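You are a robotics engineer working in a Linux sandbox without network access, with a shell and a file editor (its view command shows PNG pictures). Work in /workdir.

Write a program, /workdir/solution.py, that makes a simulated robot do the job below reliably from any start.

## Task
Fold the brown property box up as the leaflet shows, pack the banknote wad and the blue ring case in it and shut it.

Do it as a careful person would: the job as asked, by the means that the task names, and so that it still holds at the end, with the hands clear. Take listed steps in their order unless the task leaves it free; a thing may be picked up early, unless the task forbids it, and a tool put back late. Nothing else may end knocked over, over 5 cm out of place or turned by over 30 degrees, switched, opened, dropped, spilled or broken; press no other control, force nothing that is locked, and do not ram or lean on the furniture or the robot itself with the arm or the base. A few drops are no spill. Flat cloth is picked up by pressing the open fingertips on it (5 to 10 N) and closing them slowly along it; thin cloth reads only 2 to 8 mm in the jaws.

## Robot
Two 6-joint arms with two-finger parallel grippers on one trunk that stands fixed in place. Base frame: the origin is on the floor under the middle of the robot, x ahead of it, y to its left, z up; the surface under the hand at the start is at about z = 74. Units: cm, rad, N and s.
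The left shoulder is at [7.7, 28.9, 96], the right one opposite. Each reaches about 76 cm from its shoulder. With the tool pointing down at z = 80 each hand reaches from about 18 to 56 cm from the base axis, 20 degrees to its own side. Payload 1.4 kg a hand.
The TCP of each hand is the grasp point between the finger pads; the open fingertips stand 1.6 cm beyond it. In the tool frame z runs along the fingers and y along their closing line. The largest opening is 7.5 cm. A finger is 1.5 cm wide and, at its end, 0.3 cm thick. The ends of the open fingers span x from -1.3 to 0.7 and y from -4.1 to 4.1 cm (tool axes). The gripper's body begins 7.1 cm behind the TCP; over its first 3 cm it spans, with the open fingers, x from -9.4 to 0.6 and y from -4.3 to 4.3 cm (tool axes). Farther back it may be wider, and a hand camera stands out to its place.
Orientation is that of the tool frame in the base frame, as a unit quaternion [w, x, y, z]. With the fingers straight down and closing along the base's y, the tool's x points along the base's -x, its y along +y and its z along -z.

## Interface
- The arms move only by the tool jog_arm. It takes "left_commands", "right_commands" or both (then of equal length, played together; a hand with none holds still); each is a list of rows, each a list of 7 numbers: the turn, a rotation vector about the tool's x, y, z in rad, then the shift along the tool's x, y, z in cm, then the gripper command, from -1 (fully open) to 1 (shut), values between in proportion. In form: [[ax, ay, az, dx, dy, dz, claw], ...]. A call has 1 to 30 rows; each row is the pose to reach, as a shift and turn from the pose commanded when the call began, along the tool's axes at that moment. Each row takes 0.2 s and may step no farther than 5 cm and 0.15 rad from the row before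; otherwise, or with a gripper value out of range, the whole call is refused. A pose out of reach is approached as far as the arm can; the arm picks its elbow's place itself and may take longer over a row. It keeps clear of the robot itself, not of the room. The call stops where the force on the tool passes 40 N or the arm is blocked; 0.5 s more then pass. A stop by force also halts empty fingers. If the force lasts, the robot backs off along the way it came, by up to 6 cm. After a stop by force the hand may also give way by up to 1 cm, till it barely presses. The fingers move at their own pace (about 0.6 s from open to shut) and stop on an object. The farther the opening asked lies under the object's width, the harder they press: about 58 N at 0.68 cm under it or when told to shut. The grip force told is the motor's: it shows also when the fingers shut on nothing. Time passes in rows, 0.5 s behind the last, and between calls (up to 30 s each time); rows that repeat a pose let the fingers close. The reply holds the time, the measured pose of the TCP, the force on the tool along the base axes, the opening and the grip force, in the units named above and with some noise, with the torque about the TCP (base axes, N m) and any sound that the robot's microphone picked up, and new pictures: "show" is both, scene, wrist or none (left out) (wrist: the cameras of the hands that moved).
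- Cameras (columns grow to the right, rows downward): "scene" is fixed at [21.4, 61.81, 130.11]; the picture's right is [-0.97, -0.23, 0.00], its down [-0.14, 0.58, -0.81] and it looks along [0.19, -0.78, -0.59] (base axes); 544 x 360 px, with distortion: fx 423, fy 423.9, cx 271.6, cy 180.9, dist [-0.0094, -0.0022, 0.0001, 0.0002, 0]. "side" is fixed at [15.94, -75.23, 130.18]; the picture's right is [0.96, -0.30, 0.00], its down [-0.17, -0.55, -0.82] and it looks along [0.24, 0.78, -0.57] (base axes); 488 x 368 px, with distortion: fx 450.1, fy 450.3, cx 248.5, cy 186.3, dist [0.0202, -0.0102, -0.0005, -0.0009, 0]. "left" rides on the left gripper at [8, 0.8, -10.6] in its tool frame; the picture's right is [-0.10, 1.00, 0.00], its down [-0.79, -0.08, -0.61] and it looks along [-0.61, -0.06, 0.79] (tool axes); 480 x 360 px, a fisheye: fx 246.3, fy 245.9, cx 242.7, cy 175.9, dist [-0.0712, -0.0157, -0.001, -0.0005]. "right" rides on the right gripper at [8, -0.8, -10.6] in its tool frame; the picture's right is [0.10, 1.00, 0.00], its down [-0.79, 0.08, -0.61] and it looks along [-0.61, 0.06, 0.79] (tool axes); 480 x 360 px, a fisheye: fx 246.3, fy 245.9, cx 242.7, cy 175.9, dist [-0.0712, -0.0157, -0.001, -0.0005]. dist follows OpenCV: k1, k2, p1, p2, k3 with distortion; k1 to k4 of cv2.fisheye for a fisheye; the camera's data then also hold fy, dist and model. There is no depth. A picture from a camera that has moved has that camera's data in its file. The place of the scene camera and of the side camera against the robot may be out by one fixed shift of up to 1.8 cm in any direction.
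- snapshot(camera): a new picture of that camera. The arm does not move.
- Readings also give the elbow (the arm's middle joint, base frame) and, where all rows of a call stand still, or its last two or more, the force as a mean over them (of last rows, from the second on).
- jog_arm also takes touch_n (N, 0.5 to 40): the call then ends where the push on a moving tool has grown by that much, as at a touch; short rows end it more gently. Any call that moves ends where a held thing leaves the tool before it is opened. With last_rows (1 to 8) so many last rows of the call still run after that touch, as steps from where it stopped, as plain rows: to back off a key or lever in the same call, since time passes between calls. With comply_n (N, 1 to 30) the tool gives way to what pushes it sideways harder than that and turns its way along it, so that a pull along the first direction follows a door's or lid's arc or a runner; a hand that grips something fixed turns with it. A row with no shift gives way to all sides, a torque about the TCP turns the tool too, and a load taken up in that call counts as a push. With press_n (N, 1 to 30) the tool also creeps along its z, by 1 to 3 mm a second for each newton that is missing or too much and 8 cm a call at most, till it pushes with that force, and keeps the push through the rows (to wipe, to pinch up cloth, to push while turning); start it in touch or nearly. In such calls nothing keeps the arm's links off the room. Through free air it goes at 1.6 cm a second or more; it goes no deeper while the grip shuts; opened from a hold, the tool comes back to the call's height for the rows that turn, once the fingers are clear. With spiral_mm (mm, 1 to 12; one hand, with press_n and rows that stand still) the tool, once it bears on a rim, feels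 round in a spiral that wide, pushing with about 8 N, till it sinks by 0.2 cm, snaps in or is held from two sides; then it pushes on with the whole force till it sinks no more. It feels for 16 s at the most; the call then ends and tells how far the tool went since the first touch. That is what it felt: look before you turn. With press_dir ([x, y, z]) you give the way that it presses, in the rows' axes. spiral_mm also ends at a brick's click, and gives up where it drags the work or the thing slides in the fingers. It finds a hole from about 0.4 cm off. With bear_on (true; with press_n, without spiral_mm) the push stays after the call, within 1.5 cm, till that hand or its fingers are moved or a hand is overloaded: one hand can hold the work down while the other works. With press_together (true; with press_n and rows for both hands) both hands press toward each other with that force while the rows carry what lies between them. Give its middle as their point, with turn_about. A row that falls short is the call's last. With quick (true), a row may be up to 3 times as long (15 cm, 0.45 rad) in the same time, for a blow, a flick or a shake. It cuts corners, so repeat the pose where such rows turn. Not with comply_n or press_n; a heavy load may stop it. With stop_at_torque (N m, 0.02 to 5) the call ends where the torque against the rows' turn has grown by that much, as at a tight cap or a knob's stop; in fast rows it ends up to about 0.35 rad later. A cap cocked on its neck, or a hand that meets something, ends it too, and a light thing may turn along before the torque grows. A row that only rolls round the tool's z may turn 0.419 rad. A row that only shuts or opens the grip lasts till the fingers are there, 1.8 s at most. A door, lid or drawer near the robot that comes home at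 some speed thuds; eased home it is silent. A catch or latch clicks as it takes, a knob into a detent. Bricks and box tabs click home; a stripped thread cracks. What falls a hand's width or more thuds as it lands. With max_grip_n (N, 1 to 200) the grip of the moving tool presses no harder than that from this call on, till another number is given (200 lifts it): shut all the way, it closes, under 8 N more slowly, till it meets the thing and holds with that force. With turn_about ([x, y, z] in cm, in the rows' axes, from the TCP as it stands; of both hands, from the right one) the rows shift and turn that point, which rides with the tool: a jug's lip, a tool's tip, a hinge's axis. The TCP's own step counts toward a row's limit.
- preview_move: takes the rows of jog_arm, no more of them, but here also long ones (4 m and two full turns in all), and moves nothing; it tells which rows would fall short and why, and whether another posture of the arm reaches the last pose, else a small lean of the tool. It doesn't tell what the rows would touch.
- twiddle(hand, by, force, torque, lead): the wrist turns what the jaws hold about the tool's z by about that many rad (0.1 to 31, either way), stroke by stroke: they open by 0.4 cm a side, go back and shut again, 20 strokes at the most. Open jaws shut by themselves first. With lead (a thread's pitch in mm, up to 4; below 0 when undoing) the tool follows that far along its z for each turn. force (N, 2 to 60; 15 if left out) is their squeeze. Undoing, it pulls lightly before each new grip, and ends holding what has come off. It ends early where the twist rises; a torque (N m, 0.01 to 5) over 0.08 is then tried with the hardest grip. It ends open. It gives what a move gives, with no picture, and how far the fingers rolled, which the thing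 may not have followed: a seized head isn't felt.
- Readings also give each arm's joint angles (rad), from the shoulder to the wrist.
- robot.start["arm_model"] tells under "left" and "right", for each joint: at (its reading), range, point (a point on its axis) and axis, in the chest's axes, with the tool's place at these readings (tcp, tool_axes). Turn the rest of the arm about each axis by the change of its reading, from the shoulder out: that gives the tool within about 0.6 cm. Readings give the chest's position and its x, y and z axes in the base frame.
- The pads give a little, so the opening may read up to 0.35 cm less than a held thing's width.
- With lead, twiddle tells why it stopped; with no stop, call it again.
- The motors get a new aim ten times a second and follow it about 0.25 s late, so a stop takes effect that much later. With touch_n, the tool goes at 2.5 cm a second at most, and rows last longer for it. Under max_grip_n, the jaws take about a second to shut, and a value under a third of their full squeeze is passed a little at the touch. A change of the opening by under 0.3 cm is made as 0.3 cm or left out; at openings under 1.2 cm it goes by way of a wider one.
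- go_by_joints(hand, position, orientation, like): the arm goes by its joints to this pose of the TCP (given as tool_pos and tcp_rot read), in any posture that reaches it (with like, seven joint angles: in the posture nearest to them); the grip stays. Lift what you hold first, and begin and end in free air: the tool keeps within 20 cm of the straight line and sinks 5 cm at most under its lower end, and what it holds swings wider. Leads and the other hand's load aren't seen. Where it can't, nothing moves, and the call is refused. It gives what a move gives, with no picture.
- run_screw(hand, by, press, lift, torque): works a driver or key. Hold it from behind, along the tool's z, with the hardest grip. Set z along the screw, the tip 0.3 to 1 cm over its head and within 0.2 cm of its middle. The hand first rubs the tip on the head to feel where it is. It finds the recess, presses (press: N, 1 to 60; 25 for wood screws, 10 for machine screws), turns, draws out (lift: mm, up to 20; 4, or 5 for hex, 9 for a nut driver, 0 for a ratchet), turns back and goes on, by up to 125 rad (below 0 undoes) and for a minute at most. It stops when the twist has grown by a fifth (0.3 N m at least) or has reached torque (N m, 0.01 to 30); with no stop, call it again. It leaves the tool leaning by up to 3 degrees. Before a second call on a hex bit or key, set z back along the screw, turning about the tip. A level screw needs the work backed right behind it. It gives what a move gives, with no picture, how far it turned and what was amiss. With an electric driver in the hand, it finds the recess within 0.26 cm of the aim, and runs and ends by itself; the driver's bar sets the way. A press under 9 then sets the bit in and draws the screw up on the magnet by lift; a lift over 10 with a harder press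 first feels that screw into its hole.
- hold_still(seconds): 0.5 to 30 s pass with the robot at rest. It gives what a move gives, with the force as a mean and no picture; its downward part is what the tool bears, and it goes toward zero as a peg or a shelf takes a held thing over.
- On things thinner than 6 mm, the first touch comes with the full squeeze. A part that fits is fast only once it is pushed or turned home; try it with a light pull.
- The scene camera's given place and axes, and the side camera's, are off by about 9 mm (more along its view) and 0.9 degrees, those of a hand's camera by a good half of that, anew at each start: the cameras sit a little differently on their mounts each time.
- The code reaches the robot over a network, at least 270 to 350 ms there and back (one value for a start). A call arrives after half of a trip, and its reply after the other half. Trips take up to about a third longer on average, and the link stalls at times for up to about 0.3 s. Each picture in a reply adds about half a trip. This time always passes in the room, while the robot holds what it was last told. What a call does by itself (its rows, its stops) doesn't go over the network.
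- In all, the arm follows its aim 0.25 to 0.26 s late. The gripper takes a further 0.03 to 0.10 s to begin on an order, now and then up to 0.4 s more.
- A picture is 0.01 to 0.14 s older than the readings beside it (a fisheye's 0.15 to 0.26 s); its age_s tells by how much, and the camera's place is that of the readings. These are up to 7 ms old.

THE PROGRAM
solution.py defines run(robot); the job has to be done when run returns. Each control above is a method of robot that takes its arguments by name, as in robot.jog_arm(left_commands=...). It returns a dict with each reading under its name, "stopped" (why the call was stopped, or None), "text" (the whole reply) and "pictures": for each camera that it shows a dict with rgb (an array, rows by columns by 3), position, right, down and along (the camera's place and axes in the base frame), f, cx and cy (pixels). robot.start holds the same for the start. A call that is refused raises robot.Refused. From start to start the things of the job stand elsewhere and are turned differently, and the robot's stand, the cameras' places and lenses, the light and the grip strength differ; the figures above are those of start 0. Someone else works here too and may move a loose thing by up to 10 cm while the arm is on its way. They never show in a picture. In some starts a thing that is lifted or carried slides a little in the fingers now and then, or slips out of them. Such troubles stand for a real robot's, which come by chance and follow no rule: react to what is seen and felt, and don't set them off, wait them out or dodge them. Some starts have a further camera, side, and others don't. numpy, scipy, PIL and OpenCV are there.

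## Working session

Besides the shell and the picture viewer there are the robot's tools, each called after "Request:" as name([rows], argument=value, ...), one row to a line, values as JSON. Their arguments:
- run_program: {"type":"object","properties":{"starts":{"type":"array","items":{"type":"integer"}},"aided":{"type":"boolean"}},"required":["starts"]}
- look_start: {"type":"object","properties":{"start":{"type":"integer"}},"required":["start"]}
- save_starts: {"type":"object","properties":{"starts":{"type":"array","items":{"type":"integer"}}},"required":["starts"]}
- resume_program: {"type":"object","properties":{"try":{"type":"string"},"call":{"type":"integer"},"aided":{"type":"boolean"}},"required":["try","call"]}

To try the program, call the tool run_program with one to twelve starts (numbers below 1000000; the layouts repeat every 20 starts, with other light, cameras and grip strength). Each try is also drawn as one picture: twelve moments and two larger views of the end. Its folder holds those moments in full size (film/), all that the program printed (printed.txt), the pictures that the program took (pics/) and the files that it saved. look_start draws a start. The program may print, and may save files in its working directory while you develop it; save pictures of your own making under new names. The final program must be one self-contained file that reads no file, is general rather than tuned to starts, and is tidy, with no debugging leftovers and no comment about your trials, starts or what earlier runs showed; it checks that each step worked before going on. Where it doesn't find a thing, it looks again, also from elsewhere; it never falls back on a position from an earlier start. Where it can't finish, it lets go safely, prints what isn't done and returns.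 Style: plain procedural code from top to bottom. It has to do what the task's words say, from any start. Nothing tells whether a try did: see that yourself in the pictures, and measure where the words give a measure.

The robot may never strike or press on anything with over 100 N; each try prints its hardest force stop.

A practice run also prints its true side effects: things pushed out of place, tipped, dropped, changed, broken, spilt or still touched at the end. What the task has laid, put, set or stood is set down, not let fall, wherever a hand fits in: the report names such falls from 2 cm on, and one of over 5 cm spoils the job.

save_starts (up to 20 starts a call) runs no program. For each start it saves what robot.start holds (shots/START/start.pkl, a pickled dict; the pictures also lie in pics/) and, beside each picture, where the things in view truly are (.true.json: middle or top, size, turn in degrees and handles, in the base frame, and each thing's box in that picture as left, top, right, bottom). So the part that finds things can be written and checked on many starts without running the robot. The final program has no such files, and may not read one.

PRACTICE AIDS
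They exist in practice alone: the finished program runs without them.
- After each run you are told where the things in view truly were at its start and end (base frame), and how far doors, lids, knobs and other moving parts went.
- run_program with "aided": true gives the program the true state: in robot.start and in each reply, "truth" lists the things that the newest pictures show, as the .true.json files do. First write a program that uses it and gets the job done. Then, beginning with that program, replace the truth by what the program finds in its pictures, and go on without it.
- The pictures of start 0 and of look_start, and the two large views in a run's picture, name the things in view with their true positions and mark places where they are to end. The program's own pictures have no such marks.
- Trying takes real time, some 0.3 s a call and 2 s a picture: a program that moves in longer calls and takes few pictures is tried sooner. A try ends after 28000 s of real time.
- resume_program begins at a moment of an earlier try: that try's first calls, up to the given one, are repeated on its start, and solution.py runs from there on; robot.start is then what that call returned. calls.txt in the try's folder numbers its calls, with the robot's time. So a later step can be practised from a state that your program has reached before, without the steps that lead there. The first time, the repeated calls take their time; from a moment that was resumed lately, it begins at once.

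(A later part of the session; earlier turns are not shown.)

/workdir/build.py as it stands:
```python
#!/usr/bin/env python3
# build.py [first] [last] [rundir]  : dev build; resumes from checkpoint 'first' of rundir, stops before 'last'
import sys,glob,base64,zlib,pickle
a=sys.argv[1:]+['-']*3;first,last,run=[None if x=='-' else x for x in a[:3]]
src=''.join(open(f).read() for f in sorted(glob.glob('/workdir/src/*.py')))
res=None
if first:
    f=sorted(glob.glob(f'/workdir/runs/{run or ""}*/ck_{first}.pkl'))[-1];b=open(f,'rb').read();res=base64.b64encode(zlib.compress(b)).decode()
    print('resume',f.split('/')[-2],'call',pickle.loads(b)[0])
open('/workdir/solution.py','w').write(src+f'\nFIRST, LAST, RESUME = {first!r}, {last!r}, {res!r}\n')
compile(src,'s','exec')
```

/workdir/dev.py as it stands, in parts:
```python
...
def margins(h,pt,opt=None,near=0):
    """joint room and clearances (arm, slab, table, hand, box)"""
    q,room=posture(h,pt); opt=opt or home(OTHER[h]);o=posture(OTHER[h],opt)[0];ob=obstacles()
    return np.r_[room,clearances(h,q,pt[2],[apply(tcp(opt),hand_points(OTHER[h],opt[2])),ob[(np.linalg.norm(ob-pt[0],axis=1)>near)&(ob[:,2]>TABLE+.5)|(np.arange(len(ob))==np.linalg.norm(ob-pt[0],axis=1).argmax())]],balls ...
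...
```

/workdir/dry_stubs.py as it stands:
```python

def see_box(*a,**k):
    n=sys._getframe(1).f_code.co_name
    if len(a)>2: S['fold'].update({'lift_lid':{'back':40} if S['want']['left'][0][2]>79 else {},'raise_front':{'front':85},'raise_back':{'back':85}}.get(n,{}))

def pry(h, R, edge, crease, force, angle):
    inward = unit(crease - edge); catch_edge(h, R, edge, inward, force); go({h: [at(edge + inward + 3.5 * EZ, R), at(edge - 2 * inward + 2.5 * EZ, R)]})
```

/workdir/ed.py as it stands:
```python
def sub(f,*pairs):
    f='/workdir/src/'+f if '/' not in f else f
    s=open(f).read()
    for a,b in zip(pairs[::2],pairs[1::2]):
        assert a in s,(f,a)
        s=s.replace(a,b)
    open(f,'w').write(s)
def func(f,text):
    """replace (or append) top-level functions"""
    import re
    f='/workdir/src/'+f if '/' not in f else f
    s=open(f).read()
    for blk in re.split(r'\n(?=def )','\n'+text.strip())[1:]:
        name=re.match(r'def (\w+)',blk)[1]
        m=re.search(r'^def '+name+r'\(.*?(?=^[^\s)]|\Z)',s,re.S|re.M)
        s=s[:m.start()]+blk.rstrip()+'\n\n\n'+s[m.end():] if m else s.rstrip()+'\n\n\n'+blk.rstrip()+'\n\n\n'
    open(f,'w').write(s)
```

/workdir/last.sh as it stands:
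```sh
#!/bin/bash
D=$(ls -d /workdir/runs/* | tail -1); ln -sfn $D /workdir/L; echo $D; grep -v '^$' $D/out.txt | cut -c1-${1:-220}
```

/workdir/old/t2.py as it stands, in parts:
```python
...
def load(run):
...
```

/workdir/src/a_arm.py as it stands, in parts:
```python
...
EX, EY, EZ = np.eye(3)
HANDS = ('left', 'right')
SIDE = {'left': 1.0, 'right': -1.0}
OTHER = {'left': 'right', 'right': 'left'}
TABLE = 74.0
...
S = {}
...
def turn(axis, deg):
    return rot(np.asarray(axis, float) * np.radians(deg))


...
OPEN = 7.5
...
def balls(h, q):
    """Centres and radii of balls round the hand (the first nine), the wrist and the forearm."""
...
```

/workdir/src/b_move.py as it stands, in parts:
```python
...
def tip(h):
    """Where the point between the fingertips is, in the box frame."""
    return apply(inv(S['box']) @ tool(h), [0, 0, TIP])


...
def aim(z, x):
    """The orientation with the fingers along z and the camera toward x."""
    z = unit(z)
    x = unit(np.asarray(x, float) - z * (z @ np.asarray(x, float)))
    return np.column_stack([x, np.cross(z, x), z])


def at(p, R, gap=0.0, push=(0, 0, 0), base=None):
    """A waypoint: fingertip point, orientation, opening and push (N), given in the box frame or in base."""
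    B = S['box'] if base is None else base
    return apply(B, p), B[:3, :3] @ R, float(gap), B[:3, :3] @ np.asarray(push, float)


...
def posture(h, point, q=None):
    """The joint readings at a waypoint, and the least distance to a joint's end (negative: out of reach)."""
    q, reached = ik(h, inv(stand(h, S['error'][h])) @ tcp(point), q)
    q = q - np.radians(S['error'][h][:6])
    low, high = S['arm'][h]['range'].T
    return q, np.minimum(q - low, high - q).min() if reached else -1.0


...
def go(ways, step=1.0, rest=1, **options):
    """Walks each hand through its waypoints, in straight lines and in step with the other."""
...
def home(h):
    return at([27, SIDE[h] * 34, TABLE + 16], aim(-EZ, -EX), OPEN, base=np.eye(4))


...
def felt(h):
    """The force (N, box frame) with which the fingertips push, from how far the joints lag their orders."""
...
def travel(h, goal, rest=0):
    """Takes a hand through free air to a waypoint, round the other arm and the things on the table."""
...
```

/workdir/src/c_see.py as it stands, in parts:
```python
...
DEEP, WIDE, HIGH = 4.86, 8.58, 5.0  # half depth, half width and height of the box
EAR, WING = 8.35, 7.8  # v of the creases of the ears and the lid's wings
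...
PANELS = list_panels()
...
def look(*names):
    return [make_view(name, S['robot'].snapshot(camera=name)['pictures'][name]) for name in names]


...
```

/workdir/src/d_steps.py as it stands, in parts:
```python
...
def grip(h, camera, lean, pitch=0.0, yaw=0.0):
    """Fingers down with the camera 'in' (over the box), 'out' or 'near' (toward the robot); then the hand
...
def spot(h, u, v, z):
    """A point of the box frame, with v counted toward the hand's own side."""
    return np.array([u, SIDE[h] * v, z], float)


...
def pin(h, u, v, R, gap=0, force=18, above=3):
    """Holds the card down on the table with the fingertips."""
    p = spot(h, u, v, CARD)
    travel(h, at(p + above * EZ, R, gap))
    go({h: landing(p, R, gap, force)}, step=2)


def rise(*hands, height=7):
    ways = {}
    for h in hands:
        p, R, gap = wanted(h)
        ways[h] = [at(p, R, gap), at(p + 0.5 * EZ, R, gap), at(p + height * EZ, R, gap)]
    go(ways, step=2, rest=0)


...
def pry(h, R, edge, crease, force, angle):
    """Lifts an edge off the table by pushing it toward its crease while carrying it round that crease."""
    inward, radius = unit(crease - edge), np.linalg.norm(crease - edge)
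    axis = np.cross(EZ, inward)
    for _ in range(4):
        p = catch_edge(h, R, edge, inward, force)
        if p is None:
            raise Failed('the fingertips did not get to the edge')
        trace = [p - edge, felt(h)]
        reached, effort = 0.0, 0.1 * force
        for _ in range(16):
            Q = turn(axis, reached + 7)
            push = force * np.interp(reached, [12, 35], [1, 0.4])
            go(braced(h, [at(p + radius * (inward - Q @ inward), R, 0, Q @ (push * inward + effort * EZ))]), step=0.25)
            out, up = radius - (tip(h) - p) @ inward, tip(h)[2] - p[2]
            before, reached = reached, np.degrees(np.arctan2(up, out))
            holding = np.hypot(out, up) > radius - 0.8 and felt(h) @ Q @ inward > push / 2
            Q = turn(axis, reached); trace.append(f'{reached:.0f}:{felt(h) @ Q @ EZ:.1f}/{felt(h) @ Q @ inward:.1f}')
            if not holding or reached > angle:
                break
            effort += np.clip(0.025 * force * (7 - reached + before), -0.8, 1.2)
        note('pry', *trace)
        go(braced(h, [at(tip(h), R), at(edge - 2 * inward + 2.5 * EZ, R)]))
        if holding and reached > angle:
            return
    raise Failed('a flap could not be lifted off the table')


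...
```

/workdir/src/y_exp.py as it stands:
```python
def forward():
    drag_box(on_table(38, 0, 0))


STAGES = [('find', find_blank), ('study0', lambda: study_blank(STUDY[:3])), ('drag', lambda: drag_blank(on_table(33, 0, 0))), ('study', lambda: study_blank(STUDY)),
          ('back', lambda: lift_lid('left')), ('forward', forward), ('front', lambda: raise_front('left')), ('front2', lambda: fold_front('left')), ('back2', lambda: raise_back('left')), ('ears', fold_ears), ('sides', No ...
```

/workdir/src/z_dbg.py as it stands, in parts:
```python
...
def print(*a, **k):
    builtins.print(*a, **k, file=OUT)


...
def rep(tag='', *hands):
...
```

```bash
cd /workdir && ./last.sh
```

```text
/workdir/runs/033_start13
[60] == before back
[60] see box [33.1, 0.8, 74.1] y-3 t0 
[63] see box [33.3, 0.9, 74.1] y-2 t0 
[71] pry [-0.25  0.09  0.13] [ 0.4  -8.42 -2.61] 3:0.3/8.3 10:1.2/8.3 117:0.6/-0.1
[84] pry [0.06 0.05 0.09] [-0.13 -8.17 -2.1 ] 4:0.8/8.1 9:1.0/8.3 15:1.4/8.3 19:1.7/7.8 25:2.4/6.8 29:2.8/5.4 84:1.1/1.1
[95] pry [-0.16  0.06  0.09] [ 0.66 -8.37 -3.15] 9:-0.4/8.5 16:0.8/7.9 21:0.5/7.0 25:1.7/5.6 33:1.6/5.0
[101] see box [33.4, 1.0, 74.1] y-3 t0 LW=17.3
[105] under box [33.4, 1.1, 74.1] y-3 t0 LW=26 | l tip [16.43 10.14  0.35] err [ 0.13  0.34 -0.05] gap 0.0
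[106] p 5 [ 0.22 -1.2   0.59] back=1.7 LW=33.8
[107] p 10 [ 0.24 -0.58  1.9 ] back=6.7 LW=29.8 lid=3.1
[108] p 20 [-0.03 -0.75  2.11] back=14.7 lid=7.5
[109] p 40 [ 0.12 -1.33  1.84] back=33.7 LW=32 lid=9
[110] p 60 [-0.89 -0.78 -0.16] back=53.8
[111] p 80 [-1.03 -0.78 -0.66] back=74.2 LW=31.1
[112] p 90 [-0.66 -0.93  0.1 ] back=84.5 LW=28.9
[117] see back=36.8 LW=18.3 lid=0.8
[118] after back 
[118] == before forward
[122] lags {'left': array([-0.04, -0.02,  0.  ]), 'right': array([-0.05,  0.09, -0.  ])} box [38.4, 0.6, 74.1] y0 t0 back=34.9
[124] see 
[124] after forward 
[124] == before front
[126] see 
[133] pry [-0.3   0.6   0.02] [12.88 -2.33 -4.88] 8:-3.0/13.7 129:4.2/0.9
[144] pry [-0.34  0.35  0.  ] [12.9  -2.15 -4.  ] 6:-1.3/13.2 10:-0.2/12.9 16:1.6/12.5 21:2.4/10.7 111:3.0/1.5
[156] pry [-0.43  0.42  0.01] [12.81 -1.85 -4.15] 8:-1.3/13.1 14:0.1/12.3 18:1.7/10.6 22:2.7/9.6 30:3.4/8.3 43:1.3/8.2
[157] see front=18.6
[157] after front 
[157] == before front2
[162] p -11 [-1.91  2.62  5.16] box [38.5, 0.7, 74.1] y0 t0  | l tip [-11.04   5.06   0.37] err [-0.04  0.06 -0.23] gap 0.0
[163] p -9.6 [-1.77  2.24  4.56]  | l tip [-9.61  4.98  0.65] err [-0.01 -0.02 -0.15] gap 0.0
[164] p -8.3 [0.92 1.12 2.  ] front=25.7 | l tip [-9.33  5.05  1.27] err [-1.03  0.05 -0.53] gap 0.0
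[165] p -6.7 [ 4.6  -0.56 -1.74] front=32.2 | l tip [-8.9   5.13  1.82] err [-2.2   0.13 -0.98] gap 0.0
[166] p -4.9 [ 6.42 -0.35 -1.03] box [38.9, 0.7, 74.1] y-2 t0 front=27 | l tip [-8.57  5.61  1.35] err [-3.67  0.61 -2.05] gap 0.0
[167] p -3 [ 8.36 -1.61 -3.08] box [39.5, 0.7, 74.1] y-7 t0 back=34 front=15.9 | l tip [-7.68  6.27  0.51] err [-4.68  1.27 -2.79] gap 0.0
[168] p -1.8 [ 14.05  -6.77 -13.79] box [39.6, 0.7, 74.1] y-7 t0 front=12.1 | l tip [-7.73  6.34  0.09] err [-5.93  1.34 -2.71] gap 0.0
[169] press [ 18.84 -11.5  -25.4 ]  | l tip [-7.72  6.31  0.02] err [-6.32  1.31 -2.28] gap 0.0
[170] press [ 19.35 -11.2  -26.78]  | l tip [-7.75  6.29  0.03] err [-6.35  1.29 -2.27] gap 0.0
[171] >> ['stopped in row 2 (left hand): the force on the tool passed its limit at 40 N (the readings are from after the stop); the commanded pose is now the measured one']
play:311 < go:329 < fold_front:957 < <lambda>:1002 Failed('a move was cut short')
[171] cpu 4.37
```

```bash
cd /workdir && cat > /tmp/e.py <<'EOF'
import sys; sys.path.insert(0,'/workdir')
from ed import *
func('d_steps.py', '''
def follow(h, points, limit=7):
    """Pushes along the waypoints, each time as hard as the last one needed, up to the limit."""
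    push = np.zeros(3)
    for p, R, *gap in points:
        go({h: [at(p, R, *gap or [0], push)]})
        push = felt(h)
        rep(f'f {p} err {tip(h) - p} F {push}')
        push = push * min(1, limit / np.linalg.norm(push))


def fold_front(h):
    o = OTHER[h]
    rise(o, height=1.5)
    pin(o, 2, 0, grip(o, 'near', 38, 14), 0, 20, above=1.5)
    R = grip(h, 'out', 35, 15)
    travel(h, at(spot(h, -11.5, 4, 2), R))
    go({h: [at(spot(h, -11, 4, 0.6), R)]})
    arc = [(spot(h, -DEEP - 0.1, 4, -0.7) + turn(EY, a) @ [-4.8, 0, 0], R) for a in (20, 30, 40, 50, 60)]
    R = grip(h, 'out', 35, 28)
    follow(h, arc + [(spot(h, -DEEP, 4, 0) + turn(EY, a) @ [-3.9, 0, 0], R) for a in (70, 90, 110, 130, 145, 155, 160)])
    look('scene', 'side')
    go({h: [at(spot(h, u, 4, z), R) for u, z in ((-2, 2.8), (-4.9, 3.4), (-7.5, 3.4), (-8, 7))]})
    see_box('scene', 'side', h, o)
    travel(h, home(h))
    rise(o)


def fold_ear(h, end):
    """end is 1 for the back ear, -1 for the front one."""
    wall = np.radians(S['fold']['back' if end > 0 else 'front'])
    crease = spot(h, end * (DEEP + 2 / np.tan(wall)), EAR, 2)

    def point(a, r=3.3):
        pitch = np.interp(a, [0, 150], [10, 35] if end > 0 else [22, 0])
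        return crease + r * spot(h, -end * np.sin(np.radians(a)), np.cos(np.radians(a)), 0), grip(h, 'near', np.interp(a, [0, 150], [60, 45]), pitch)
    travel(h, at(*point(-35, 7)))
    go({h: [at(*point(-35))]})
    follow(h, [point(a) for a in (-10, 15, 40, 65, 90, 115, 135, 150, 160)], 4)
    look('scene', 'side', h)
    go({h: [at(*point(a)) for a in (140, 110, 80, 50)] + [at(*point(40, 6))]})
    see_box(h)


def fold_ears():
    for h in HANDS:
        o = OTHER[h]
        travel(h, home(h))
        pin(o, 0, 5.5, grip(o, 'near', 10, 28), 0, 14, above=6)
        fold_ear(h, 1)
        fold_ear(h, -1)
        rise(o)
''')
sub('d_steps.py', "[12, 35], [1, 0.4]", "[22, 40], [1, 0.5]")
EOF
python3 /tmp/e.py && ./build.py front2 sides 033 && ./dry.py
```

```text
resume 033_start13 call 157
('l', 'raise_back:854') room*10,arm,slab,table,hand,box [ 2.61 24.86 11.38  0.46 22.41  0.  ]
('l', 'raise_back:859') room*10,arm,slab,table,hand,box [ 4.8  24.86 11.52  0.73 22.56  0.  ]
('l', 'raise_back:860') room*10,arm,slab,table,hand,box [ 4.6  27.7  18.35  3.11 24.79  0.14]
('l', 'travel:425<fold_ear:1020') room*10,arm,slab,table,hand,box [-0.11 19.1  -1.33  1.63 17.    4.31]
('l', 'follow:1006<fold_ear:1022') room*10,arm,slab,table,hand,box [-0.06 10.51 -1.33  1.54  8.91  0.  ]
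('l', 'fold_ear:1024<fold_ears:969') room*10,arm,slab,table,hand,box [ 5.41 10.61  7.45  1.55  9.32  0.  ]
('l', 'fold_ear:1021<fold_ears:970') room*10,arm,slab,table,hand,box [-0.87 18.8  -1.33  1.63 16.13  3.4 ]
('l', 'fold_ear:1024<fold_ears:970') room*10,arm,slab,table,hand,box [ 3.23 11.53 -0.57  1.66  9.82  2.57]
('l', 'travel:425<pin:788') room*10,arm,slab,table,hand,box [ 3.66 31.56  0.57  3.91 29.29  1.19]
('l', 'pin:789<fold_ears:968') room*10,arm,slab,table,hand,box [ 8.18 31.38  5.62 -0.06 29.    0.28]
('r', 'travel:425<fold_ear:1020') room*10,arm,slab,table,hand,box [ 0.51 19.28 -1.33  1.58 17.63  4.31]
('r', 'follow:1006<fold_ear:1022') room*10,arm,slab,table,hand,box [ 1.46 10.57 -1.33  1.54  8.91  0.  ]
('r', 'fold_ear:1024<fold_ears:969') room*10,arm,slab,table,hand,box [ 6.13 10.73  8.31  1.55  9.32  0.  ]
('r', 'fold_ear:1021<fold_ears:970') room*10,arm,slab,table,hand,box [ 0.66 17.98 -1.33  1.63 16.13  3.4 ]
('r', 'fold_ear:1024<fold_ears:970') room*10,arm,slab,table,hand,box [ 4.05 11.08  0.33  1.66  9.82  3.02]
('l', 'rise:797<fold_ears:971') room*10,arm,slab,table,hand,box [ 8.18 17.71  5.62 -0.06 16.19  0.17]
 dry done
```

```bash
cd /workdir && python3 - <<'EOF'
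from ed import *
sub('d_steps.py', """        pitch = np.interp(a, [0, 150], [10, 35] if end > 0 else [22, 0])
""", """        lean, pitch = (np.interp(a, [0, 150], ends) for ends in (((56, 45), (0, 28)) if end > 0 else ((35, 35), (12, -5))))
""", "grip(h, 'near', np.interp(a, [0, 150], [60, 45]), pitch)", "grip(h, 'out', lean, pitch)")
EOF
./build.py front2 sides 033 && ./dry.py
```

```text
resume 033_start13 call 157
('l', 'raise_back:854') room*10,arm,slab,table,hand,box [ 2.61 24.86 11.38  0.46 22.41  0.  ]
('l', 'raise_back:859') room*10,arm,slab,table,hand,box [ 4.8  24.86 11.52  0.73 22.56  0.  ]
('l', 'raise_back:860') room*10,arm,slab,table,hand,box [ 4.6  27.7  18.35  3.11 24.79  0.14]
('l', 'travel:425<fold_ear:1020') room*10,arm,slab,table,hand,box [ 0.62 13.94  0.49 -0.22 11.41  3.69]
('l', 'follow:1006<fold_ear:1022') room*10,arm,slab,table,hand,box [ 2.03  7.14  3.22 -0.22  5.32  0.  ]
('l', 'fold_ear:1024<fold_ears:969') room*10,arm,slab,table,hand,box [ 5.87  8.07 10.16  0.49  7.31  0.  ]
('l', 'fold_ear:1021<fold_ears:970') room*10,arm,slab,table,hand,box [ 0.92 15.82  1.    1.6  12.24  4.45]
('l', 'pin:789<fold_ears:968') room*10,arm,slab,table,hand,box [ 8.18 31.38  5.62 -0.06 29.    0.28]
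('r', 'travel:425<fold_ear:1020') room*10,arm,slab,table,hand,box [ 1.42 13.42  1.08 -0.22 11.45  3.76]
('r', 'follow:1006<fold_ear:1022') room*10,arm,slab,table,hand,box [ 2.89  6.15  3.84 -0.22  5.32  0.39]
('r', 'fold_ear:1021<fold_ears:970') room*10,arm,slab,table,hand,box [ 1.73 13.72  1.61  1.6  12.24  4.45]
('l', 'rise:797<fold_ears:971') room*10,arm,slab,table,hand,box [ 8.18 13.08  5.62 -0.06 12.01  0.17]
 dry done
```

```bash
cd /workdir && cat > t.py <<'EOF'
from dev import *
S.update(pickle.load(open('L/ck_front2.pkl','rb'))[1])
print(S['arm']['left']['range'].T)
for u,v,lean,pitch,yaw in [(8.9,14,56,0,0),(7,12,52,0,0),(7,12,52,10,0),(7,12,52,0,15),(-8.9,14,35,12,0),(-7.5,12,35,5,0),(-7.5,12,25,5,15)]:
    p=at(spot('left',u,v,2),grip('left','out',lean,pitch,yaw))
    print(posture('left',p)[0],margins('left',p),balls('left',posture('left',p)[0])[0][12:].ravel())
EOF
python3 t.py
```

```text
[[-2.58 -1.54  0.03 -1.54  0.03 -2.06]
 [ 3.02  2.06  3.05  1.54  3.11  2.06]]
[ 0.07  0.78  1.78  0.41  0.6  -1.43] [ 0.57 47.98 24.19 -0.22 37.95  1.5 ] [ 44.98  27.19  97.61  40.37  27.52 101.9   35.75  27.85 106.19]
[ 0.15  0.7   1.89  0.29  0.68 -1.31] [ 0.65 44.85 23.51  0.87 35.09  0.12] [ 42.42  24.36  98.4   38.01  25.04 102.85  33.6   25.72 107.3 ]
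[ 0.16  0.62  2.09 -0.    0.71 -1.31] [ 0.67 44.82 19.87  0.75 34.56  0.11] [ 38.63  24.59  97.83  34.74  25.24 102.76  30.85  25.88 107.68]
[ 0.18  0.59  2.15 -0.17  0.78 -0.9 ] [ 0.74 43.84 18.62  0.87 36.3   0.33] [ 37.3   24.39  97.66  33.6   25.05 102.72  29.89  25.71 107.78]
[ 0.44  0.1   2.78 -0.27  1.11 -1.07] [ 0.28 42.23  5.9   1.6  32.93  1.63] [ 21.26  22.85 100.26  18.48  24.15 105.77  15.69  25.45 111.27]
[ 0.45  0.21  2.58 -0.09  1.07 -1.04] [ 0.47 40.42  8.76  1.63 31.5   0.57] [ 25.34  20.6  100.85  22.19  22.12 106.09  19.05  23.65 111.34]
[ 0.6   0.2   2.54 -0.07  1.35 -0.67] [ 0.51 37.24  7.99  1.72 28.24  0.59] [ 24.38  17.37 101.73  21.25  19.51 106.77  18.13  21.65 111.81]
```

```bash
cd /workdir && python3 - <<'EOF'
from ed import *
sub('d_steps.py', "((56, 45), (0, 28))", "((53, 45), (0, 28))", "point(-35, 7)", "point(-35, 6)")
sub('b_move.py', "at([27, SIDE[h] * 34, TABLE + 16], aim(-EZ, -EX), OPEN", "at([29, SIDE[h] * 31, TABLE + 15], aim(-EZ, [-0.7, SIDE[h], 0]), OPEN")
EOF
./build.py front2 sides 033 && ./dry.py | grep -v raise_back
```

```text
resume 033_start13 call 157
('l', 'travel:425<fold_ear:1020') room*10,arm,slab,table,hand,box [ 0.94 13.37  1.04  0.59 11.07  2.66]
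('l', 'fold_ear:1021<fold_ears:969') room*10,arm,slab,table,hand,box [ 6.26 15.29 23.15  0.59 12.58  0.44]
('l', 'follow:1006<fold_ear:1022') room*10,arm,slab,table,hand,box [2.03 7.14 3.22 0.6  5.32 0.  ]
('l', 'fold_ear:1024<fold_ears:969') room*10,arm,slab,table,hand,box [ 5.88  8.05 10.18  1.08  7.29  0.  ]
('l', 'fold_ear:1021<fold_ears:970') room*10,arm,slab,table,hand,box [ 1.24 15.82  1.53  1.6  12.24  4.43]
('l', 'pin:789<fold_ears:968') room*10,arm,slab,table,hand,box [ 8.18 23.01  5.62 -0.06 22.46  0.28]
('r', 'travel:425<fold_ear:1020') room*10,arm,slab,table,hand,box [ 1.76 12.8   1.66  0.59 11.15  2.56]
('r', 'fold_ear:1021<fold_ears:969') room*10,arm,slab,table,hand,box [ 5.87 16.32 23.8   0.6  12.58  0.12]
('r', 'follow:1006<fold_ear:1022') room*10,arm,slab,table,hand,box [2.89 6.15 3.84 0.6  5.32 0.39]
('l', 'rise:797<fold_ears:971') room*10,arm,slab,table,hand,box [ 8.18 13.08  5.62 -0.06 12.01  0.17]
 dry done
```

Request:
resume_program(try="033_start13", call=157, aided=true)

```text
start 13: the program ran to its end; ended at 517 s after 121 calls; force stops 0; side effects: none; picture: runs/034_start13/film.png
truly, at the start (base frame, cm): brown property box middle [31.1, -2.1, 74.1], turned -105.0 degrees; banknote wad middle [44.8, 27.8, 74.9], turned 92.0 degrees; brown property box inside top [31.5, -2.2, 74.2], turned -105.0 degrees; blue ring case middle [43.9, -28.7, 75.2], turned 85.0 degrees; brown property box right back ear middle [35.4, -14.0, 74.1], turned to 0.0 degrees (shut 90.0, open 0.0); brown property box right lid wing middle [42.9, -15.1, 74.1], turned to 0.0 degrees (shut 90.0, open 0.0); brown property box right inner wall middle [26.9, -18.0, 74.1], turned to -0.0 degrees (shut 90.0, open 0.0); brown property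 box right wall top middle [27.6, -15.5, 74.1], turned to -0.0 degrees (shut 90.0, open 0.0); brown property box right outer wall middle [28.3, -12.8, 74.1], turned to -0.0 degrees (shut 90.0, open 0.0); brown property box left front ear middle [26.8, 9.8, 74.1], turned to -0.0 degrees (shut 90.0, open 0.0); brown property box left outer wall middle [33.9, 8.7, 74.1], turned to -0.0 degrees (shut 90.0, open 0.0); brown property box left wall top middle [34.6, 11.3, 74.1], turned to -0.0 degrees (shut 90.0, open 0.0); brown property box back wall middle [38.2, -3.9, 74.1], turned to -0.0 degrees (shut 90.0, open 0.0); brown property box lid middle [45.2, -5.8, 74.1], turned to -0.0 degrees (shut 90.0, open 0.0); brown property box front wall middle [24.0, -0.2, 74.1], turned to 0.0 degrees (shut 90.0, open 0.0); brown property box left inner wall middle [35.3, 13.9, 74.1], turned to -0.0 degrees (shut 90.0, open 0.0)
truly, at the end (base frame, cm): brown property box middle [39.8, -0.3, 74.1], turned -101.0 degrees; banknote wad middle [44.8, 27.8, 74.9], turned 92.0 degrees; brown property box inside top [40.2, -0.4, 74.2], turned -101.0 degrees; blue ring case middle [42.8, -26.4, 75.2], turned 85.0 degrees; brown property box right wall top middle [37.2, -13.9, 74.1], turned to -0.2 degrees (shut 90.0, open 0.0); brown property box right inner wall middle [36.7, -16.5, 74.1], turned to 0.2 degrees (shut 90.0, open 0.0); brown property box right outer wall middle [37.7, -11.2, 74.1], turned to 0.3 degrees (shut 90.0, open 0.0); brown property box right front ear middle [31.7, -9.0, 76.3], turned to -37.8 degrees (shut 90.0, open 0.0); brown property box left front ear middle [38.4, 8.3, 76.6], turned to 92.3 degrees (shut 90.0, open 0.0); brown property box right back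 ear middle [41.8, -9.2, 77.0], turned to 89.9 degrees (shut 90.0, open 0.0); brown property box left lid wing middle [47.9, 6.9, 84.0], turned to 61.5 degrees (shut 90.0, open 0.0); brown property box left back ear middle [45.4, 8.3, 76.9], turned to 56.4 degrees (shut 90.0, open 0.0); brown property box front wall middle [34.8, 0.6, 76.6], turned to 85.2 degrees (shut 90.0, open 0.0); brown property box left outer wall middle [41.8, 10.6, 74.1], turned to 0.2 degrees (shut 90.0, open 0.0); brown property box back wall middle [45.3, -1.4, 76.5], turned to 71.3 degrees (shut 90.0, open 0.0); brown property box lid middle [47.7, -1.8, 83.3], turned to -1.6 degrees (shut 90.0, open 0.0)
truly, parts that move: brown property box right back ear turns from 90 (shut) to 0 (open) degrees: 0 at the start, -23.3 to 161.8 on the way, 89.9 at the end; brown property box right lid wing turns from 90 (shut) to 0 (open) degrees: 0 at the start, 0 to 0.2 on the way, 0.2 at the end; brown property box right inner wall turns from 90 (shut) to 0 (open) degrees: -0 at the start, -0 to 2.4 on the way, 0.2 at the end; brown property box right wall top turns from 90 (shut) to 0 (open) degrees: -0 at the start, -0.3 to 2.4 on the way, -0.2 at the end; brown property box right outer wall turns from 90 (shut) to 0 (open) degrees: -0 at the start, -0 to 2.7 on the way, 0.3 at the end; brown property box left front ear turns from 90 (shut) to 0 (open) degrees: -0 at the start, -73.9 to 165 on the way, 92.3 at the end; brown property box left outer wall turns from 90 (shut) to 0 (open) degrees: -0 at the start, -6.2 to 0.2 on the way, 0.2 at the end; brown property box left wall top turns from 90 (shut) to 0 (open) degrees: -0 at the start, -0 to 5.2 on the way, 1.2 at the end
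```

```bash
cd /workdir && ./last.sh
```

```text
/workdir/runs/034_start13
[157] == before front2
[163] f [-9.47  4.    0.94] err [-0.28 -0.15 -0.19] F [-0.44  1.74  3.15] box [38.5, 0.7, 74.1] y0 t0 back=34.8 front=17.9
[164] f [-9.12  4.    1.7 ] err [-0.26  0.02 -0.06] F [0.03 1.88 3.32] front=27.8
[165] f [-8.64  4.    2.39] err [-0.28 -0.01  0.07] F [ 1.89  0.17 -0.15] front=38.4
[166] f [-8.05  4.    2.98] err [-0.75  0.06 -0.42] F [2.02 1.74 2.09] front=39.9
[167] f [-7.36  4.    3.46] err [-0.8   0.04 -0.28] F [3.76 1.29 1.02] front=50.2
[168] f [-6.19  4.    3.66] err [0.81 0.1  0.24] F [-0.31  3.18  4.49] front=86
[169] f [-4.86  4.    3.9 ] err [-0.01  0.02  0.05] F [0.26 2.66 3.29] front=94.3
[170] f [-3.53  4.    3.66] err [0.05 0.09 0.1 ] F [1.04 1.77 1.71] front=115
[171] f [-2.35  4.    2.99] err [0.15 0.25 0.  ] F [1.26 0.82 1.19] front=136
[172] f [-1.67  4.    2.24] err [-0.13  0.23  0.22] F [ 4.78 -2.44 -3.62] front=145 LFE=-13 RFE=-13
[173] f [-1.33  4.    1.65] err [-0.14  0.3   0.25] F [ 9.22 -6.37 -9.36] front=154 LFE=-37.1 RFE=-37.1
[174] f [-1.2   4.    1.33] err [-0.12  0.23 -0.01] F [ 6.26 -4.81 -7.05] front=162 LFE=-72.2 RFE=-72.2
[181] see front=91.2 LFE=-37.6 RFE=-37.6
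[183] after front2 box [38.5, 0.8, 74.1] y0 t0 LW=18.2
[183] == before back2
[187] p 25 [ 0.29 -0.47  1.2 ] box [38.6, 0.8, 74.6] y0 t3 LW=19 RO=2.6
[188] p 65 [-1.28  0.54  0.17] box [38.6, 0.7, 75.7] y0 t8 back=58.6 LBE=2.8 RI=2.4 RT=2.4
[189] p 90 [-2.    0.32  0.63] box [38.5, 0.7, 75.1] y0 t5 back=91 LBE=1.3 RBE=-1.2 RI=1.5 RT=1.5
[190] p 120 [-2.36 -0.08 -0.27] box [38.5, 0.8, 74.1] y0 t0 back=122 RI=0.3 RO=0.2 RT=-0.3
[191] p 145 [-0.65 -1.93 -3.46] back=141 LBE=-2.7 RBE=-3.2
[192] p 160 [ 0.03 -1.66 -3.4 ] back=144 LBE=-6.5 RBE=-6.5
[193] p 170 [-0.13 -1.58 -5.18] back=146 LBE=-10.3 RBE=-10.3
[194] press back=150 LBE=-17.9 RBE=-17.9 | l tip [1.31 6.13 2.43] err [ 0.51 -0.37  1.88] gap 0.0
[197] p 160 [ 0.09 -1.3  -4.23] back=149 LBE=-23.3 LW=16.6 RBE=-23.3
[198] p 120 [ 0.14  0.16 -2.  ] back=128 LBE=-8.8 RBE=-8.8
[199] p 90 [ 0.28  0.09 -1.77] back=101
[200] p 50 [-0.05 -0.13 -1.43] back=86.5
[205] see 
[206] after back2 box [38.6, 0.8, 74.1] y0 t0 
[206] == before ears
[212] f [ 8.31 11.6   2.  ] err [ 0.07 -0.02 -0.14] F [0.04 0.2  0.3 ] 
[213] f [ 6.88 11.54  2.  ] err [ 0.26  0.1  -0.05] F [ 0.36 -0.67 -0.67] LW=18.2
[214] f [ 5.62 10.88  2.  ] err [0.46 0.12 0.22] F [ 0.85 -2.1  -2.53] LBE=-2.1 LW=41.6
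[215] f [4.75 9.74 2.  ] err [0.73 0.07 0.33] F [ 1.58 -3.89 -4.82] back=87.8 LBE=24.3 LW=66.3
[216] f [4.44 8.35 2.  ] err [1.04 0.32 0.34] F [ 1.91 -4.93 -5.32] LBE=69.8 LW=91.7
[217] f [4.75 6.96 2.  ] err [ 0.71  1.5  -0.5 ] F [ 0.89 -6.32 -3.3 ] box [38.6, 0.8, 74.1] y-1 t0 LBE=87.2 LW=119
[218] f [5.4  6.02 2.  ] err [ 0.62  2.09 -1.05] F [-0.27 -7.53 -0.91] box [38.9, 0.6, 74.1] y-3 t0 back=86.9 LBE=95.3 LW=121
[219] f [6.09 5.49 2.  ] err [ 1.06  1.84 -0.57] F [-1.8  -7.12  0.47] box [39.4, 0.2, 74.1] y-7 t0 LBE=99 LW=120
[220] f [6.61 5.25 2.  ] err [ 1.02  1.76 -0.52] F [-3.21 -6.46  1.77] box [39.6, 0.0, 74.1] y-8 t0 LBE=100
[225] see back=81.2 LBE=56.4
[228] f [-5.41 11.6   2.  ] err [-0.1   0.03 -0.25] F [-0.11  0.15  0.26] front=94.1 LFE=-5.8
[229] f [-3.98 11.54  2.  ] err [-0.2   0.04 -0.24] F [-0.39  0.29  0.65] LFE=15.5
[230] f [-2.71 10.88  2.  ] err [-0.69  0.32 -0.26] F [ 0.55 -0.51  0.17] LFE=32.6
[231] f [-1.84  9.74  2.  ] err [-1.55  1.33 -0.29] F [ 3.19 -4.53 -4.43] front=95.6 LFE=34.7 LO=-1.4 LT=1.3
[232] f [-1.54  8.35  2.  ] err [-1.68  2.6  -0.19] F [  5.34 -10.39 -13.11] box [39.6, 0.0, 74.3] y-9 t1 front=100 LO=-5 LT=4.2 RO=1.2
[233] f [-1.84  6.96  2.  ] err [-1.33  3.83 -0.12] F [  4.27 -12.83 -15.68] front=101 LFE=35.8 LO=-6.2 LT=5.2
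[234] f [-2.5   6.02  2.  ] err [-0.01  0.15 -0.13] F [ 0.53 -2.12  0.02] box [39.9, -0.8, 74.1] y-10 t0 front=86.8 LFE=145 LO=-0 LT=1.3 LW=69.3
[235] f [-3.19  5.49  2.  ] err [ 0.76 -0.91  0.51] F [-0.07 -0.52  0.05] front=82.1 LFE=151
[236] f [-3.71  5.25  2.  ] err [ 0.33 -0.45  0.14] F [-0.28  0.29 -0.22] LFE=165
[241] see LFE=92.3
[248] f [  5.75 -11.6    2.  ] err [ 0.32 -0.    0.03] F [-0.11 -0.01  0.34] box [39.8, -0.3, 74.1] y-11 t0 back=70.7 LW=62.1 RBE=2.8 RO=0.3
[249] f [  4.32 -11.54   2.  ] err [ 0.74 -0.03  0.39] F [-0.64  0.89 -1.2 ] RBE=19.2
[250] f [  3.06 -10.88   2.  ] err [-0.4  -0.16 -0.27] F [-0.02  1.59 -1.6 ] back=71.7 RBE=46.9
[251] f [ 2.19 -9.74  2.  ] err [-0.33 -0.17 -0.35] F [ 0.09  1.41 -0.68] RBE=66.2
[252] f [ 1.88 -8.35  2.  ] err [-0.07  0.06  0.07] F [ 0.56  1.87 -1.54] RBE=90.5
[253] f [ 2.19 -6.96  2.  ] err [-0.24  0.12 -0.24] F [-0.52 -0.65  2.01] RBE=114
[254] f [ 2.84 -6.02  2.  ] err [0.19 0.01 0.38] F [0.   0.32 0.18] RBE=134
[255] f [ 3.53 -5.49  2.  ] err [-0.1  -0.09 -0.08] F [ 0.81  1.06 -0.64] RBE=145
[256] f [ 4.05 -5.25  2.  ] err [0.01 0.22 0.24] F [ 0.91  0.77 -0.47] lid=-1.7 RBE=162
[261] see RBE=89.9
[264] f [ -5.71 -11.6    2.  ] err [-0.05 -0.03  0.02] F [-0.18 -0.38  1.52] front=85.2
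[265] f [ -4.28 -11.54   2.  ] err [0.3  0.27 0.4 ] F [ 0.28  0.35 -0.16] 
[266] f [ -3.02 -10.88   2.  ] err [0.26 0.13 0.13] F [ 0.14  0.32 -0.84] 
[267] f [-2.15 -9.74  2.  ] err [ 0.04 -0.05 -0.11] F [-0.15 -0.26  0.77] 
[268] f [-1.84 -8.35  2.  ] err [0.09 0.11 0.19] F [ 0.25  0.67 -1.16] 
[269] f [-2.15 -6.96  2.  ] err [ 0.12  0.03 -0.01] F [-0.17  0.01 -0.12] 
[270] f [-2.8  -6.02  2.  ] err [-0.09 -0.01 -0.04] F [-0.03 -0.06  0.31] 
[271] f [-3.49 -5.49  2.  ] err [0.04 0.03 0.08] F [-0.04  0.14 -0.21] 
[272] f [-4.01 -5.25  2.  ] err [ 0.08 -0.03 -0.08] F [-0.15  0.37 -0.16] 
[277] see 
[278] after ears 
[278] == before sides
[278] cpu 3.82
```

View /workdir/runs/034_start13/film.png

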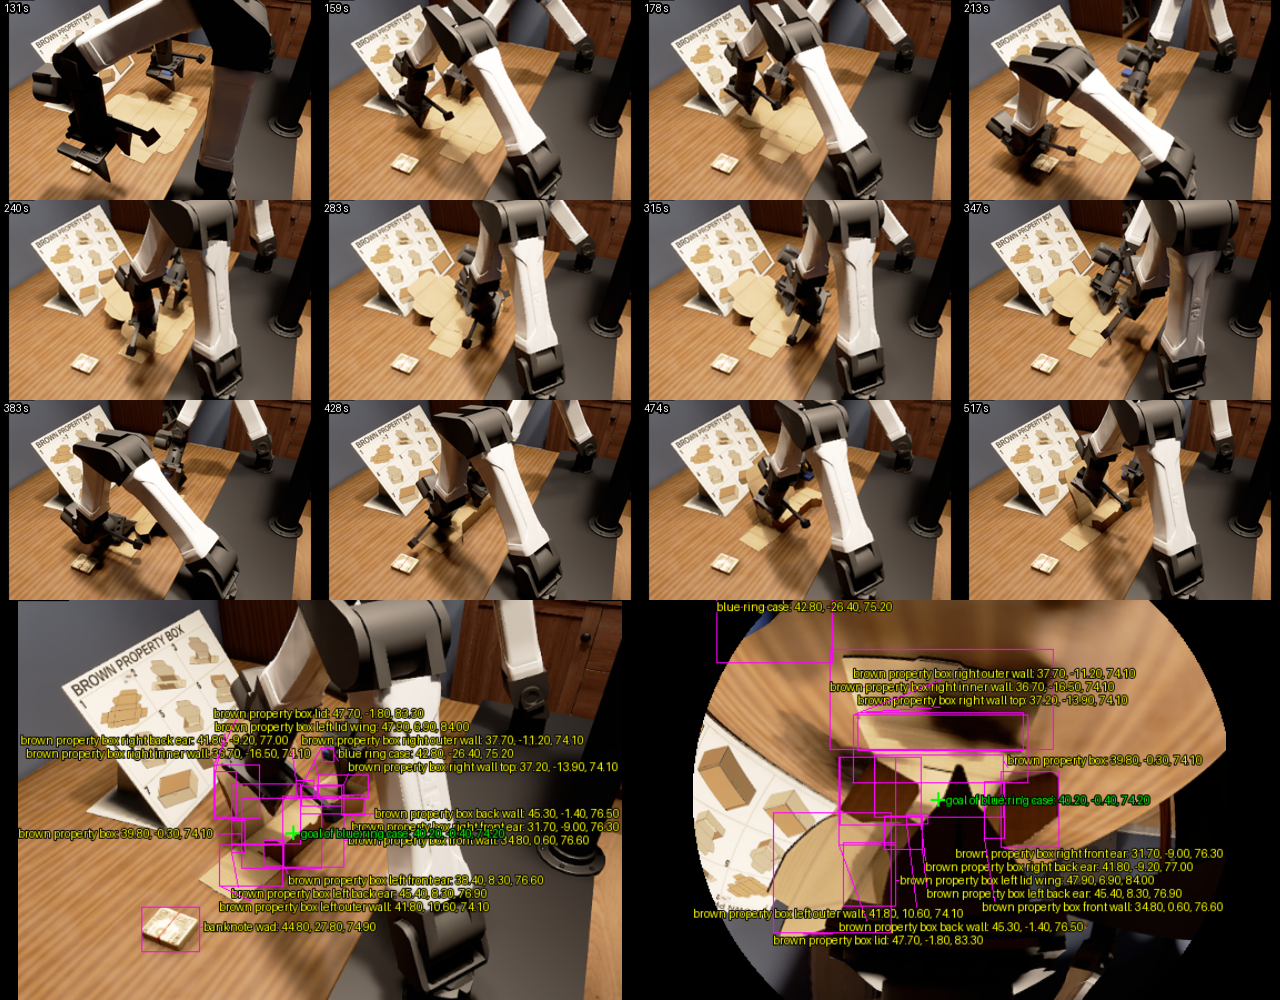

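```bash
cd /workdir
cat > /tmp/e.py <<'EOF'
import sys; sys.path.insert(0,'/workdir')
from ed import *
func('d_steps.py', '''
def fold_ear(h, end):
    """end is 1 for the back ear, -1 for the front one."""
    name = 'back' if end > 0 else 'front'
    crease = spot(h, end * (DEEP + 2 / np.tan(np.radians(S['fold'][name]))), EAR, 2)
    first = S['fold'][f'{h} {name} ear'] - 30

    def point(a, more=0):
        lean, pitch = (np.interp(a, [40, 150], ends) for ends in (((48, 42), (25, 30)) if end > 0 else ((35, 35), (8, -5))))
        r = np.interp(a, [40, 90], [3.8, 3.3]) + more
        return crease + r * spot(h, -end * np.sin(np.radians(a)), np.cos(np.radians(a)), 0), grip(h, 'out', lean, pitch)
    travel(h, at(*point(first, 2.5)))
    go({h: [at(*point(first))]})
    follow(h, [point(a) for a in (-10, 15, 40, 65, 90, 115, 135, 150, 155) if a > first], 4)
    look('scene', 'side', h)
    go({h: [at(*point(a)) for a in (140, 110, 80, 60)] + [at(*point(50, 2.5))]})
    see_box(h)


def side_point(h, centre, radius, a):
    return spot(h, 0, centre[0] + radius * np.cos(np.radians(a)), centre[1] + radius * np.sin(np.radians(a)))


def jaws(h, inner, outer):
    """The waypoint that puts the two fingertips at these places (v, z)."""
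    (v, z), (dv, dz) = np.add(inner, outer) / 2, np.subtract(outer, inner)
    return spot(h, 0, v, z), grip(h, 'near', np.degrees(np.arctan2(-dz, dv)), 30), np.hypot(dv, dz)


def lift_side(h):
    o = OTHER[h]
    travel(h, at(spot(h, 0, 21, 4), grip(h, 'near', 0, 10)))
    pin(o, 0, 3.5, grip(o, 'near', 10, 28), 0, 16, above=6)
    see_box()
    pry(h, grip(h, 'near', 0, 10), spot(h, 2.8, 18.85, 0), spot(h, 2.8, 13.85, 0), 7, 35)
    see_box(h)


def roll_side(h):
    o = OTHER[h]
    R = grip(h, 'near', 55, 28)
    go({h: [at(spot(h, 0, 21, 2), R), at(spot(h, 0, 20, 0.45), R), at(spot(h, 0, 17.3, 0.45), R)]})
    follow(h, [(side_point(h, (WIDE + 0.3, 0), 8.5, a), R) for a in (12, 25, 40, 55, 70, 85, 95)], 4)
    look('scene', 'side')
    follow(h, [(side_point(h, (WIDE - 0.1, HIGH + 0.5), 3.5, a), grip(h, 'near', np.interp(a, [110, 190], [50, 0]), 30)) for a in (120, 140, 160, 175, 190)], 4)
    look('scene', 'side', h)
    follow(h, [jaws(h, *pair) for pair in [((5, 4.9), (9, 5.8)), ((5, 4.9), (12, 5.6)), ((5, 4.9), (11.5, 3.2)), ((5, 4.8), (8.9, 3.2)), ((5.2, 3.8), (8.8, 3)),
                                         ((5.7, 2.9), (8.7, 2.6)), ((6.4, 2.2), (8.7, 2.1)), ((7.2, 1.7), (8.7, 1.7)), ((7.8, 1.5), (8.7, 1.5)), ((8.15, 1.5), (8.55, 1.5))]], 4)
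    look('scene', 'side', h, o)
    go({h: [at(*jaws(h, (7, 1.5), (10, 1.5)))]}); rep('open')
    go({h: [at(*jaws(h, (5, 3), (12, 3))), at(*jaws(h, (5, 12), (12, 12)))]})
    see_box('scene', 'side', h, o)
    rise(o)
''')
sub('d_steps.py', "130, 145, 155, 160)])", "130, 143, 150)])")
sub('y_exp.py', "('sides', None)", "('sides', lambda: lift_side('right')), ('roll', lambda: roll_side('right')), ('sides2', lambda: lift_side('left')), ('roll2', lambda: roll_side('left')), ('pack', None)")
EOF
python3 /tmp/e.py && ./build.py front2 sides2 033 && ./dry.py | grep -v raise_back
```

```text
resume 033_start13 call 157
('l', 'travel:425<fold_ear:1022') room*10,arm,slab,table,hand,box [ 1.57 14.46  1.92  1.47 11.22  1.94]
('l', 'fold_ear:1023<fold_ears:969') room*10,arm,slab,table,hand,box [ 7.12 14.64 14.26  1.47 12.35  0.03]
('l', 'follow:1006<fold_ear:1024') room*10,arm,slab,table,hand,box [2.51 7.16 3.75 1.47 5.42 0.  ]
('l', 'fold_ear:1026<fold_ears:969') room*10,arm,slab,table,hand,box [4.14 7.63 8.88 1.47 6.68 0.09]
('l', 'pin:789<fold_ears:968') room*10,arm,slab,table,hand,box [ 8.18 23.01  5.62 -0.06 22.46  0.28]
('r', 'fold_ear:1023<fold_ears:969') room*10,arm,slab,table,hand,box [ 7.58 15.02 15.74  1.47 12.35  0.48]
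('l', 'rise:797<fold_ears:971') room*10,arm,slab,table,hand,box [ 8.18 12.49  5.62 -0.06 11.42  0.17]
('r', 'follow:1006<roll_side:1055') room*10,arm,slab,table,hand,box [ 5.38 -2.25  6.3   4.59  1.48  1.82]
('r', 'follow:1006<roll_side:1057') room*10,arm,slab,table,hand,box [ 7.34 -4.25  6.2   1.2   0.89  1.51]
('r', 'roll_side:1060') room*10,arm,slab,table,hand,box [9.34 0.41 6.2  1.2  4.18 1.52]
('r', 'roll_side:1061') room*10,arm,slab,table,hand,box [9.4  0.5  6.21 1.95 3.17 1.82]
 dry done
```

```bash
cd /workdir && cat > t.py <<'EOF'
from dev import *
S.update(pickle.load(open('L/ck_ears.pkl','rb'))[1])
S['fold']={k:0 for k in PANELS}; S['fold'].update({k:88 for k in PANELS if 'ear' in k or k in('front','back')})
h='right'
ls=[at(side_point(h, (WIDE - 0.1, HIGH + 0.5), 3.5, 190), grip(h, 'near', 15, 30)),at(*jaws(h,(5, 4.9), (11.5, 3.2))),at(*jaws(h,(5.7, 2.9), (8.7, 2.6))),at(*jaws(h,(7.2, 1.7), (8.7, 1.7)))]
res=[]
for cam,lean,pitch,yaw,v in product(('out',),(30,35,40),(0,10,20),(-30,-15,0,15),(3,4,5)):
  r=at(spot('left',0,v,0.15),grip('left',cam,lean,pitch,yaw),0)
  m=np.min([margins('left',r,l) for l in ls],0)
  res.append((min(m[0]*10,m[1],m[2]-2,m[4],m[5]*3+.5),(cam,lean,pitch,yaw,v),m))
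for r in sorted(res,key=lambda r:-r[0])[:12]: print(*r)
EOF
python3 t.py
```

```text
2.1336292625279434 ('out', 40, 10, 15, 3) [ 0.7   3.86 10.87 -0.28  2.13  0.62]
2.0999675890275733 ('out', 35, 10, 15, 4) [ 0.75  3.6  12.   -0.24  2.1   0.65]
1.7805536009913654 ('out', 30, 10, 15, 5) [ 0.8   2.81 13.04 -0.2   2.29  0.43]
1.773059624000734 ('out', 30, 10, 0, 4) [ 0.87  2.65 14.33 -0.2   1.77  0.57]
1.7197127608535596 ('out', 35, 10, 0, 3) [ 0.84  3.39 13.71 -0.24  2.24  0.41]
1.4730200517253476 ('out', 30, 10, 15, 4) [ 0.82  1.73 13.05 -0.2   1.47  1.27]
1.4133079760356826 ('out', 30, 20, 0, 3) [ 0.74  2.37 10.86 -0.23  1.41  0.6 ]
1.3848741850559119 ('out', 35, 10, 15, 3) [ 0.77  2.56 12.   -0.24  1.38  0.99]
1.2730792019860384 ('out', 30, 10, 0, 3) [ 0.89  1.54 14.32 -0.2   1.27  0.75]
1.1849493669278255 ('out', 30, 20, 0, 4) [ 0.71  3.35 10.84 -0.23  1.85  0.23]
1.1772497871393783 ('out', 40, 0, 15, 4) [ 0.8   4.86 13.77 -0.24  3.24  0.23]
1.1737268288244098 ('out', 35, 20, 15, 4) [ 0.64  4.06  9.   -0.28  1.75  0.22]
```

```bash
cd /workdir && python3 - <<'EOF'
from ed import *
func('d_steps.py','''
def hold_floor(h):
    pin(h, 0, 3, grip(h, 'out', 38, 10, 15), 0, 16, above=6)
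''')
sub('d_steps.py', "pin(o, 0, 3.5, grip(o, 'near', 10, 28), 0, 16, above=6)", "hold_floor(o)", "pin(o, 0, 5.5, grip(o, 'near', 10, 28), 0, 14, above=6)", "hold_floor(o)", "[110, 190], [50, 0]", "[110, 190], [50, 15]", "((5, 4.9), (9, 5.8)), ", "")
EOF
./build.py front2 sides2 033 && ./dry.py | grep -v raise_back
```

```text
resume 033_start13 call 157
('l', 'travel:425<fold_ear:1022') room*10,arm,slab,table,hand,box [ 1.57 12.72  1.92  1.47  8.72  1.94]
('l', 'fold_ear:1023<fold_ears:969') room*10,arm,slab,table,hand,box [ 7.12 12.14 14.26  1.47 10.61  0.03]
('l', 'follow:1006<fold_ear:1024') room*10,arm,slab,table,hand,box [2.51 3.66 3.75 1.47 2.24 0.  ]
('l', 'fold_ear:1026<fold_ears:969') room*10,arm,slab,table,hand,box [4.14 4.89 8.88 1.47 2.84 0.09]
('r', 'fold_ear:1023<fold_ears:969') room*10,arm,slab,table,hand,box [ 7.58 12.61 15.74  1.47 10.61  0.48]
 dry done
```

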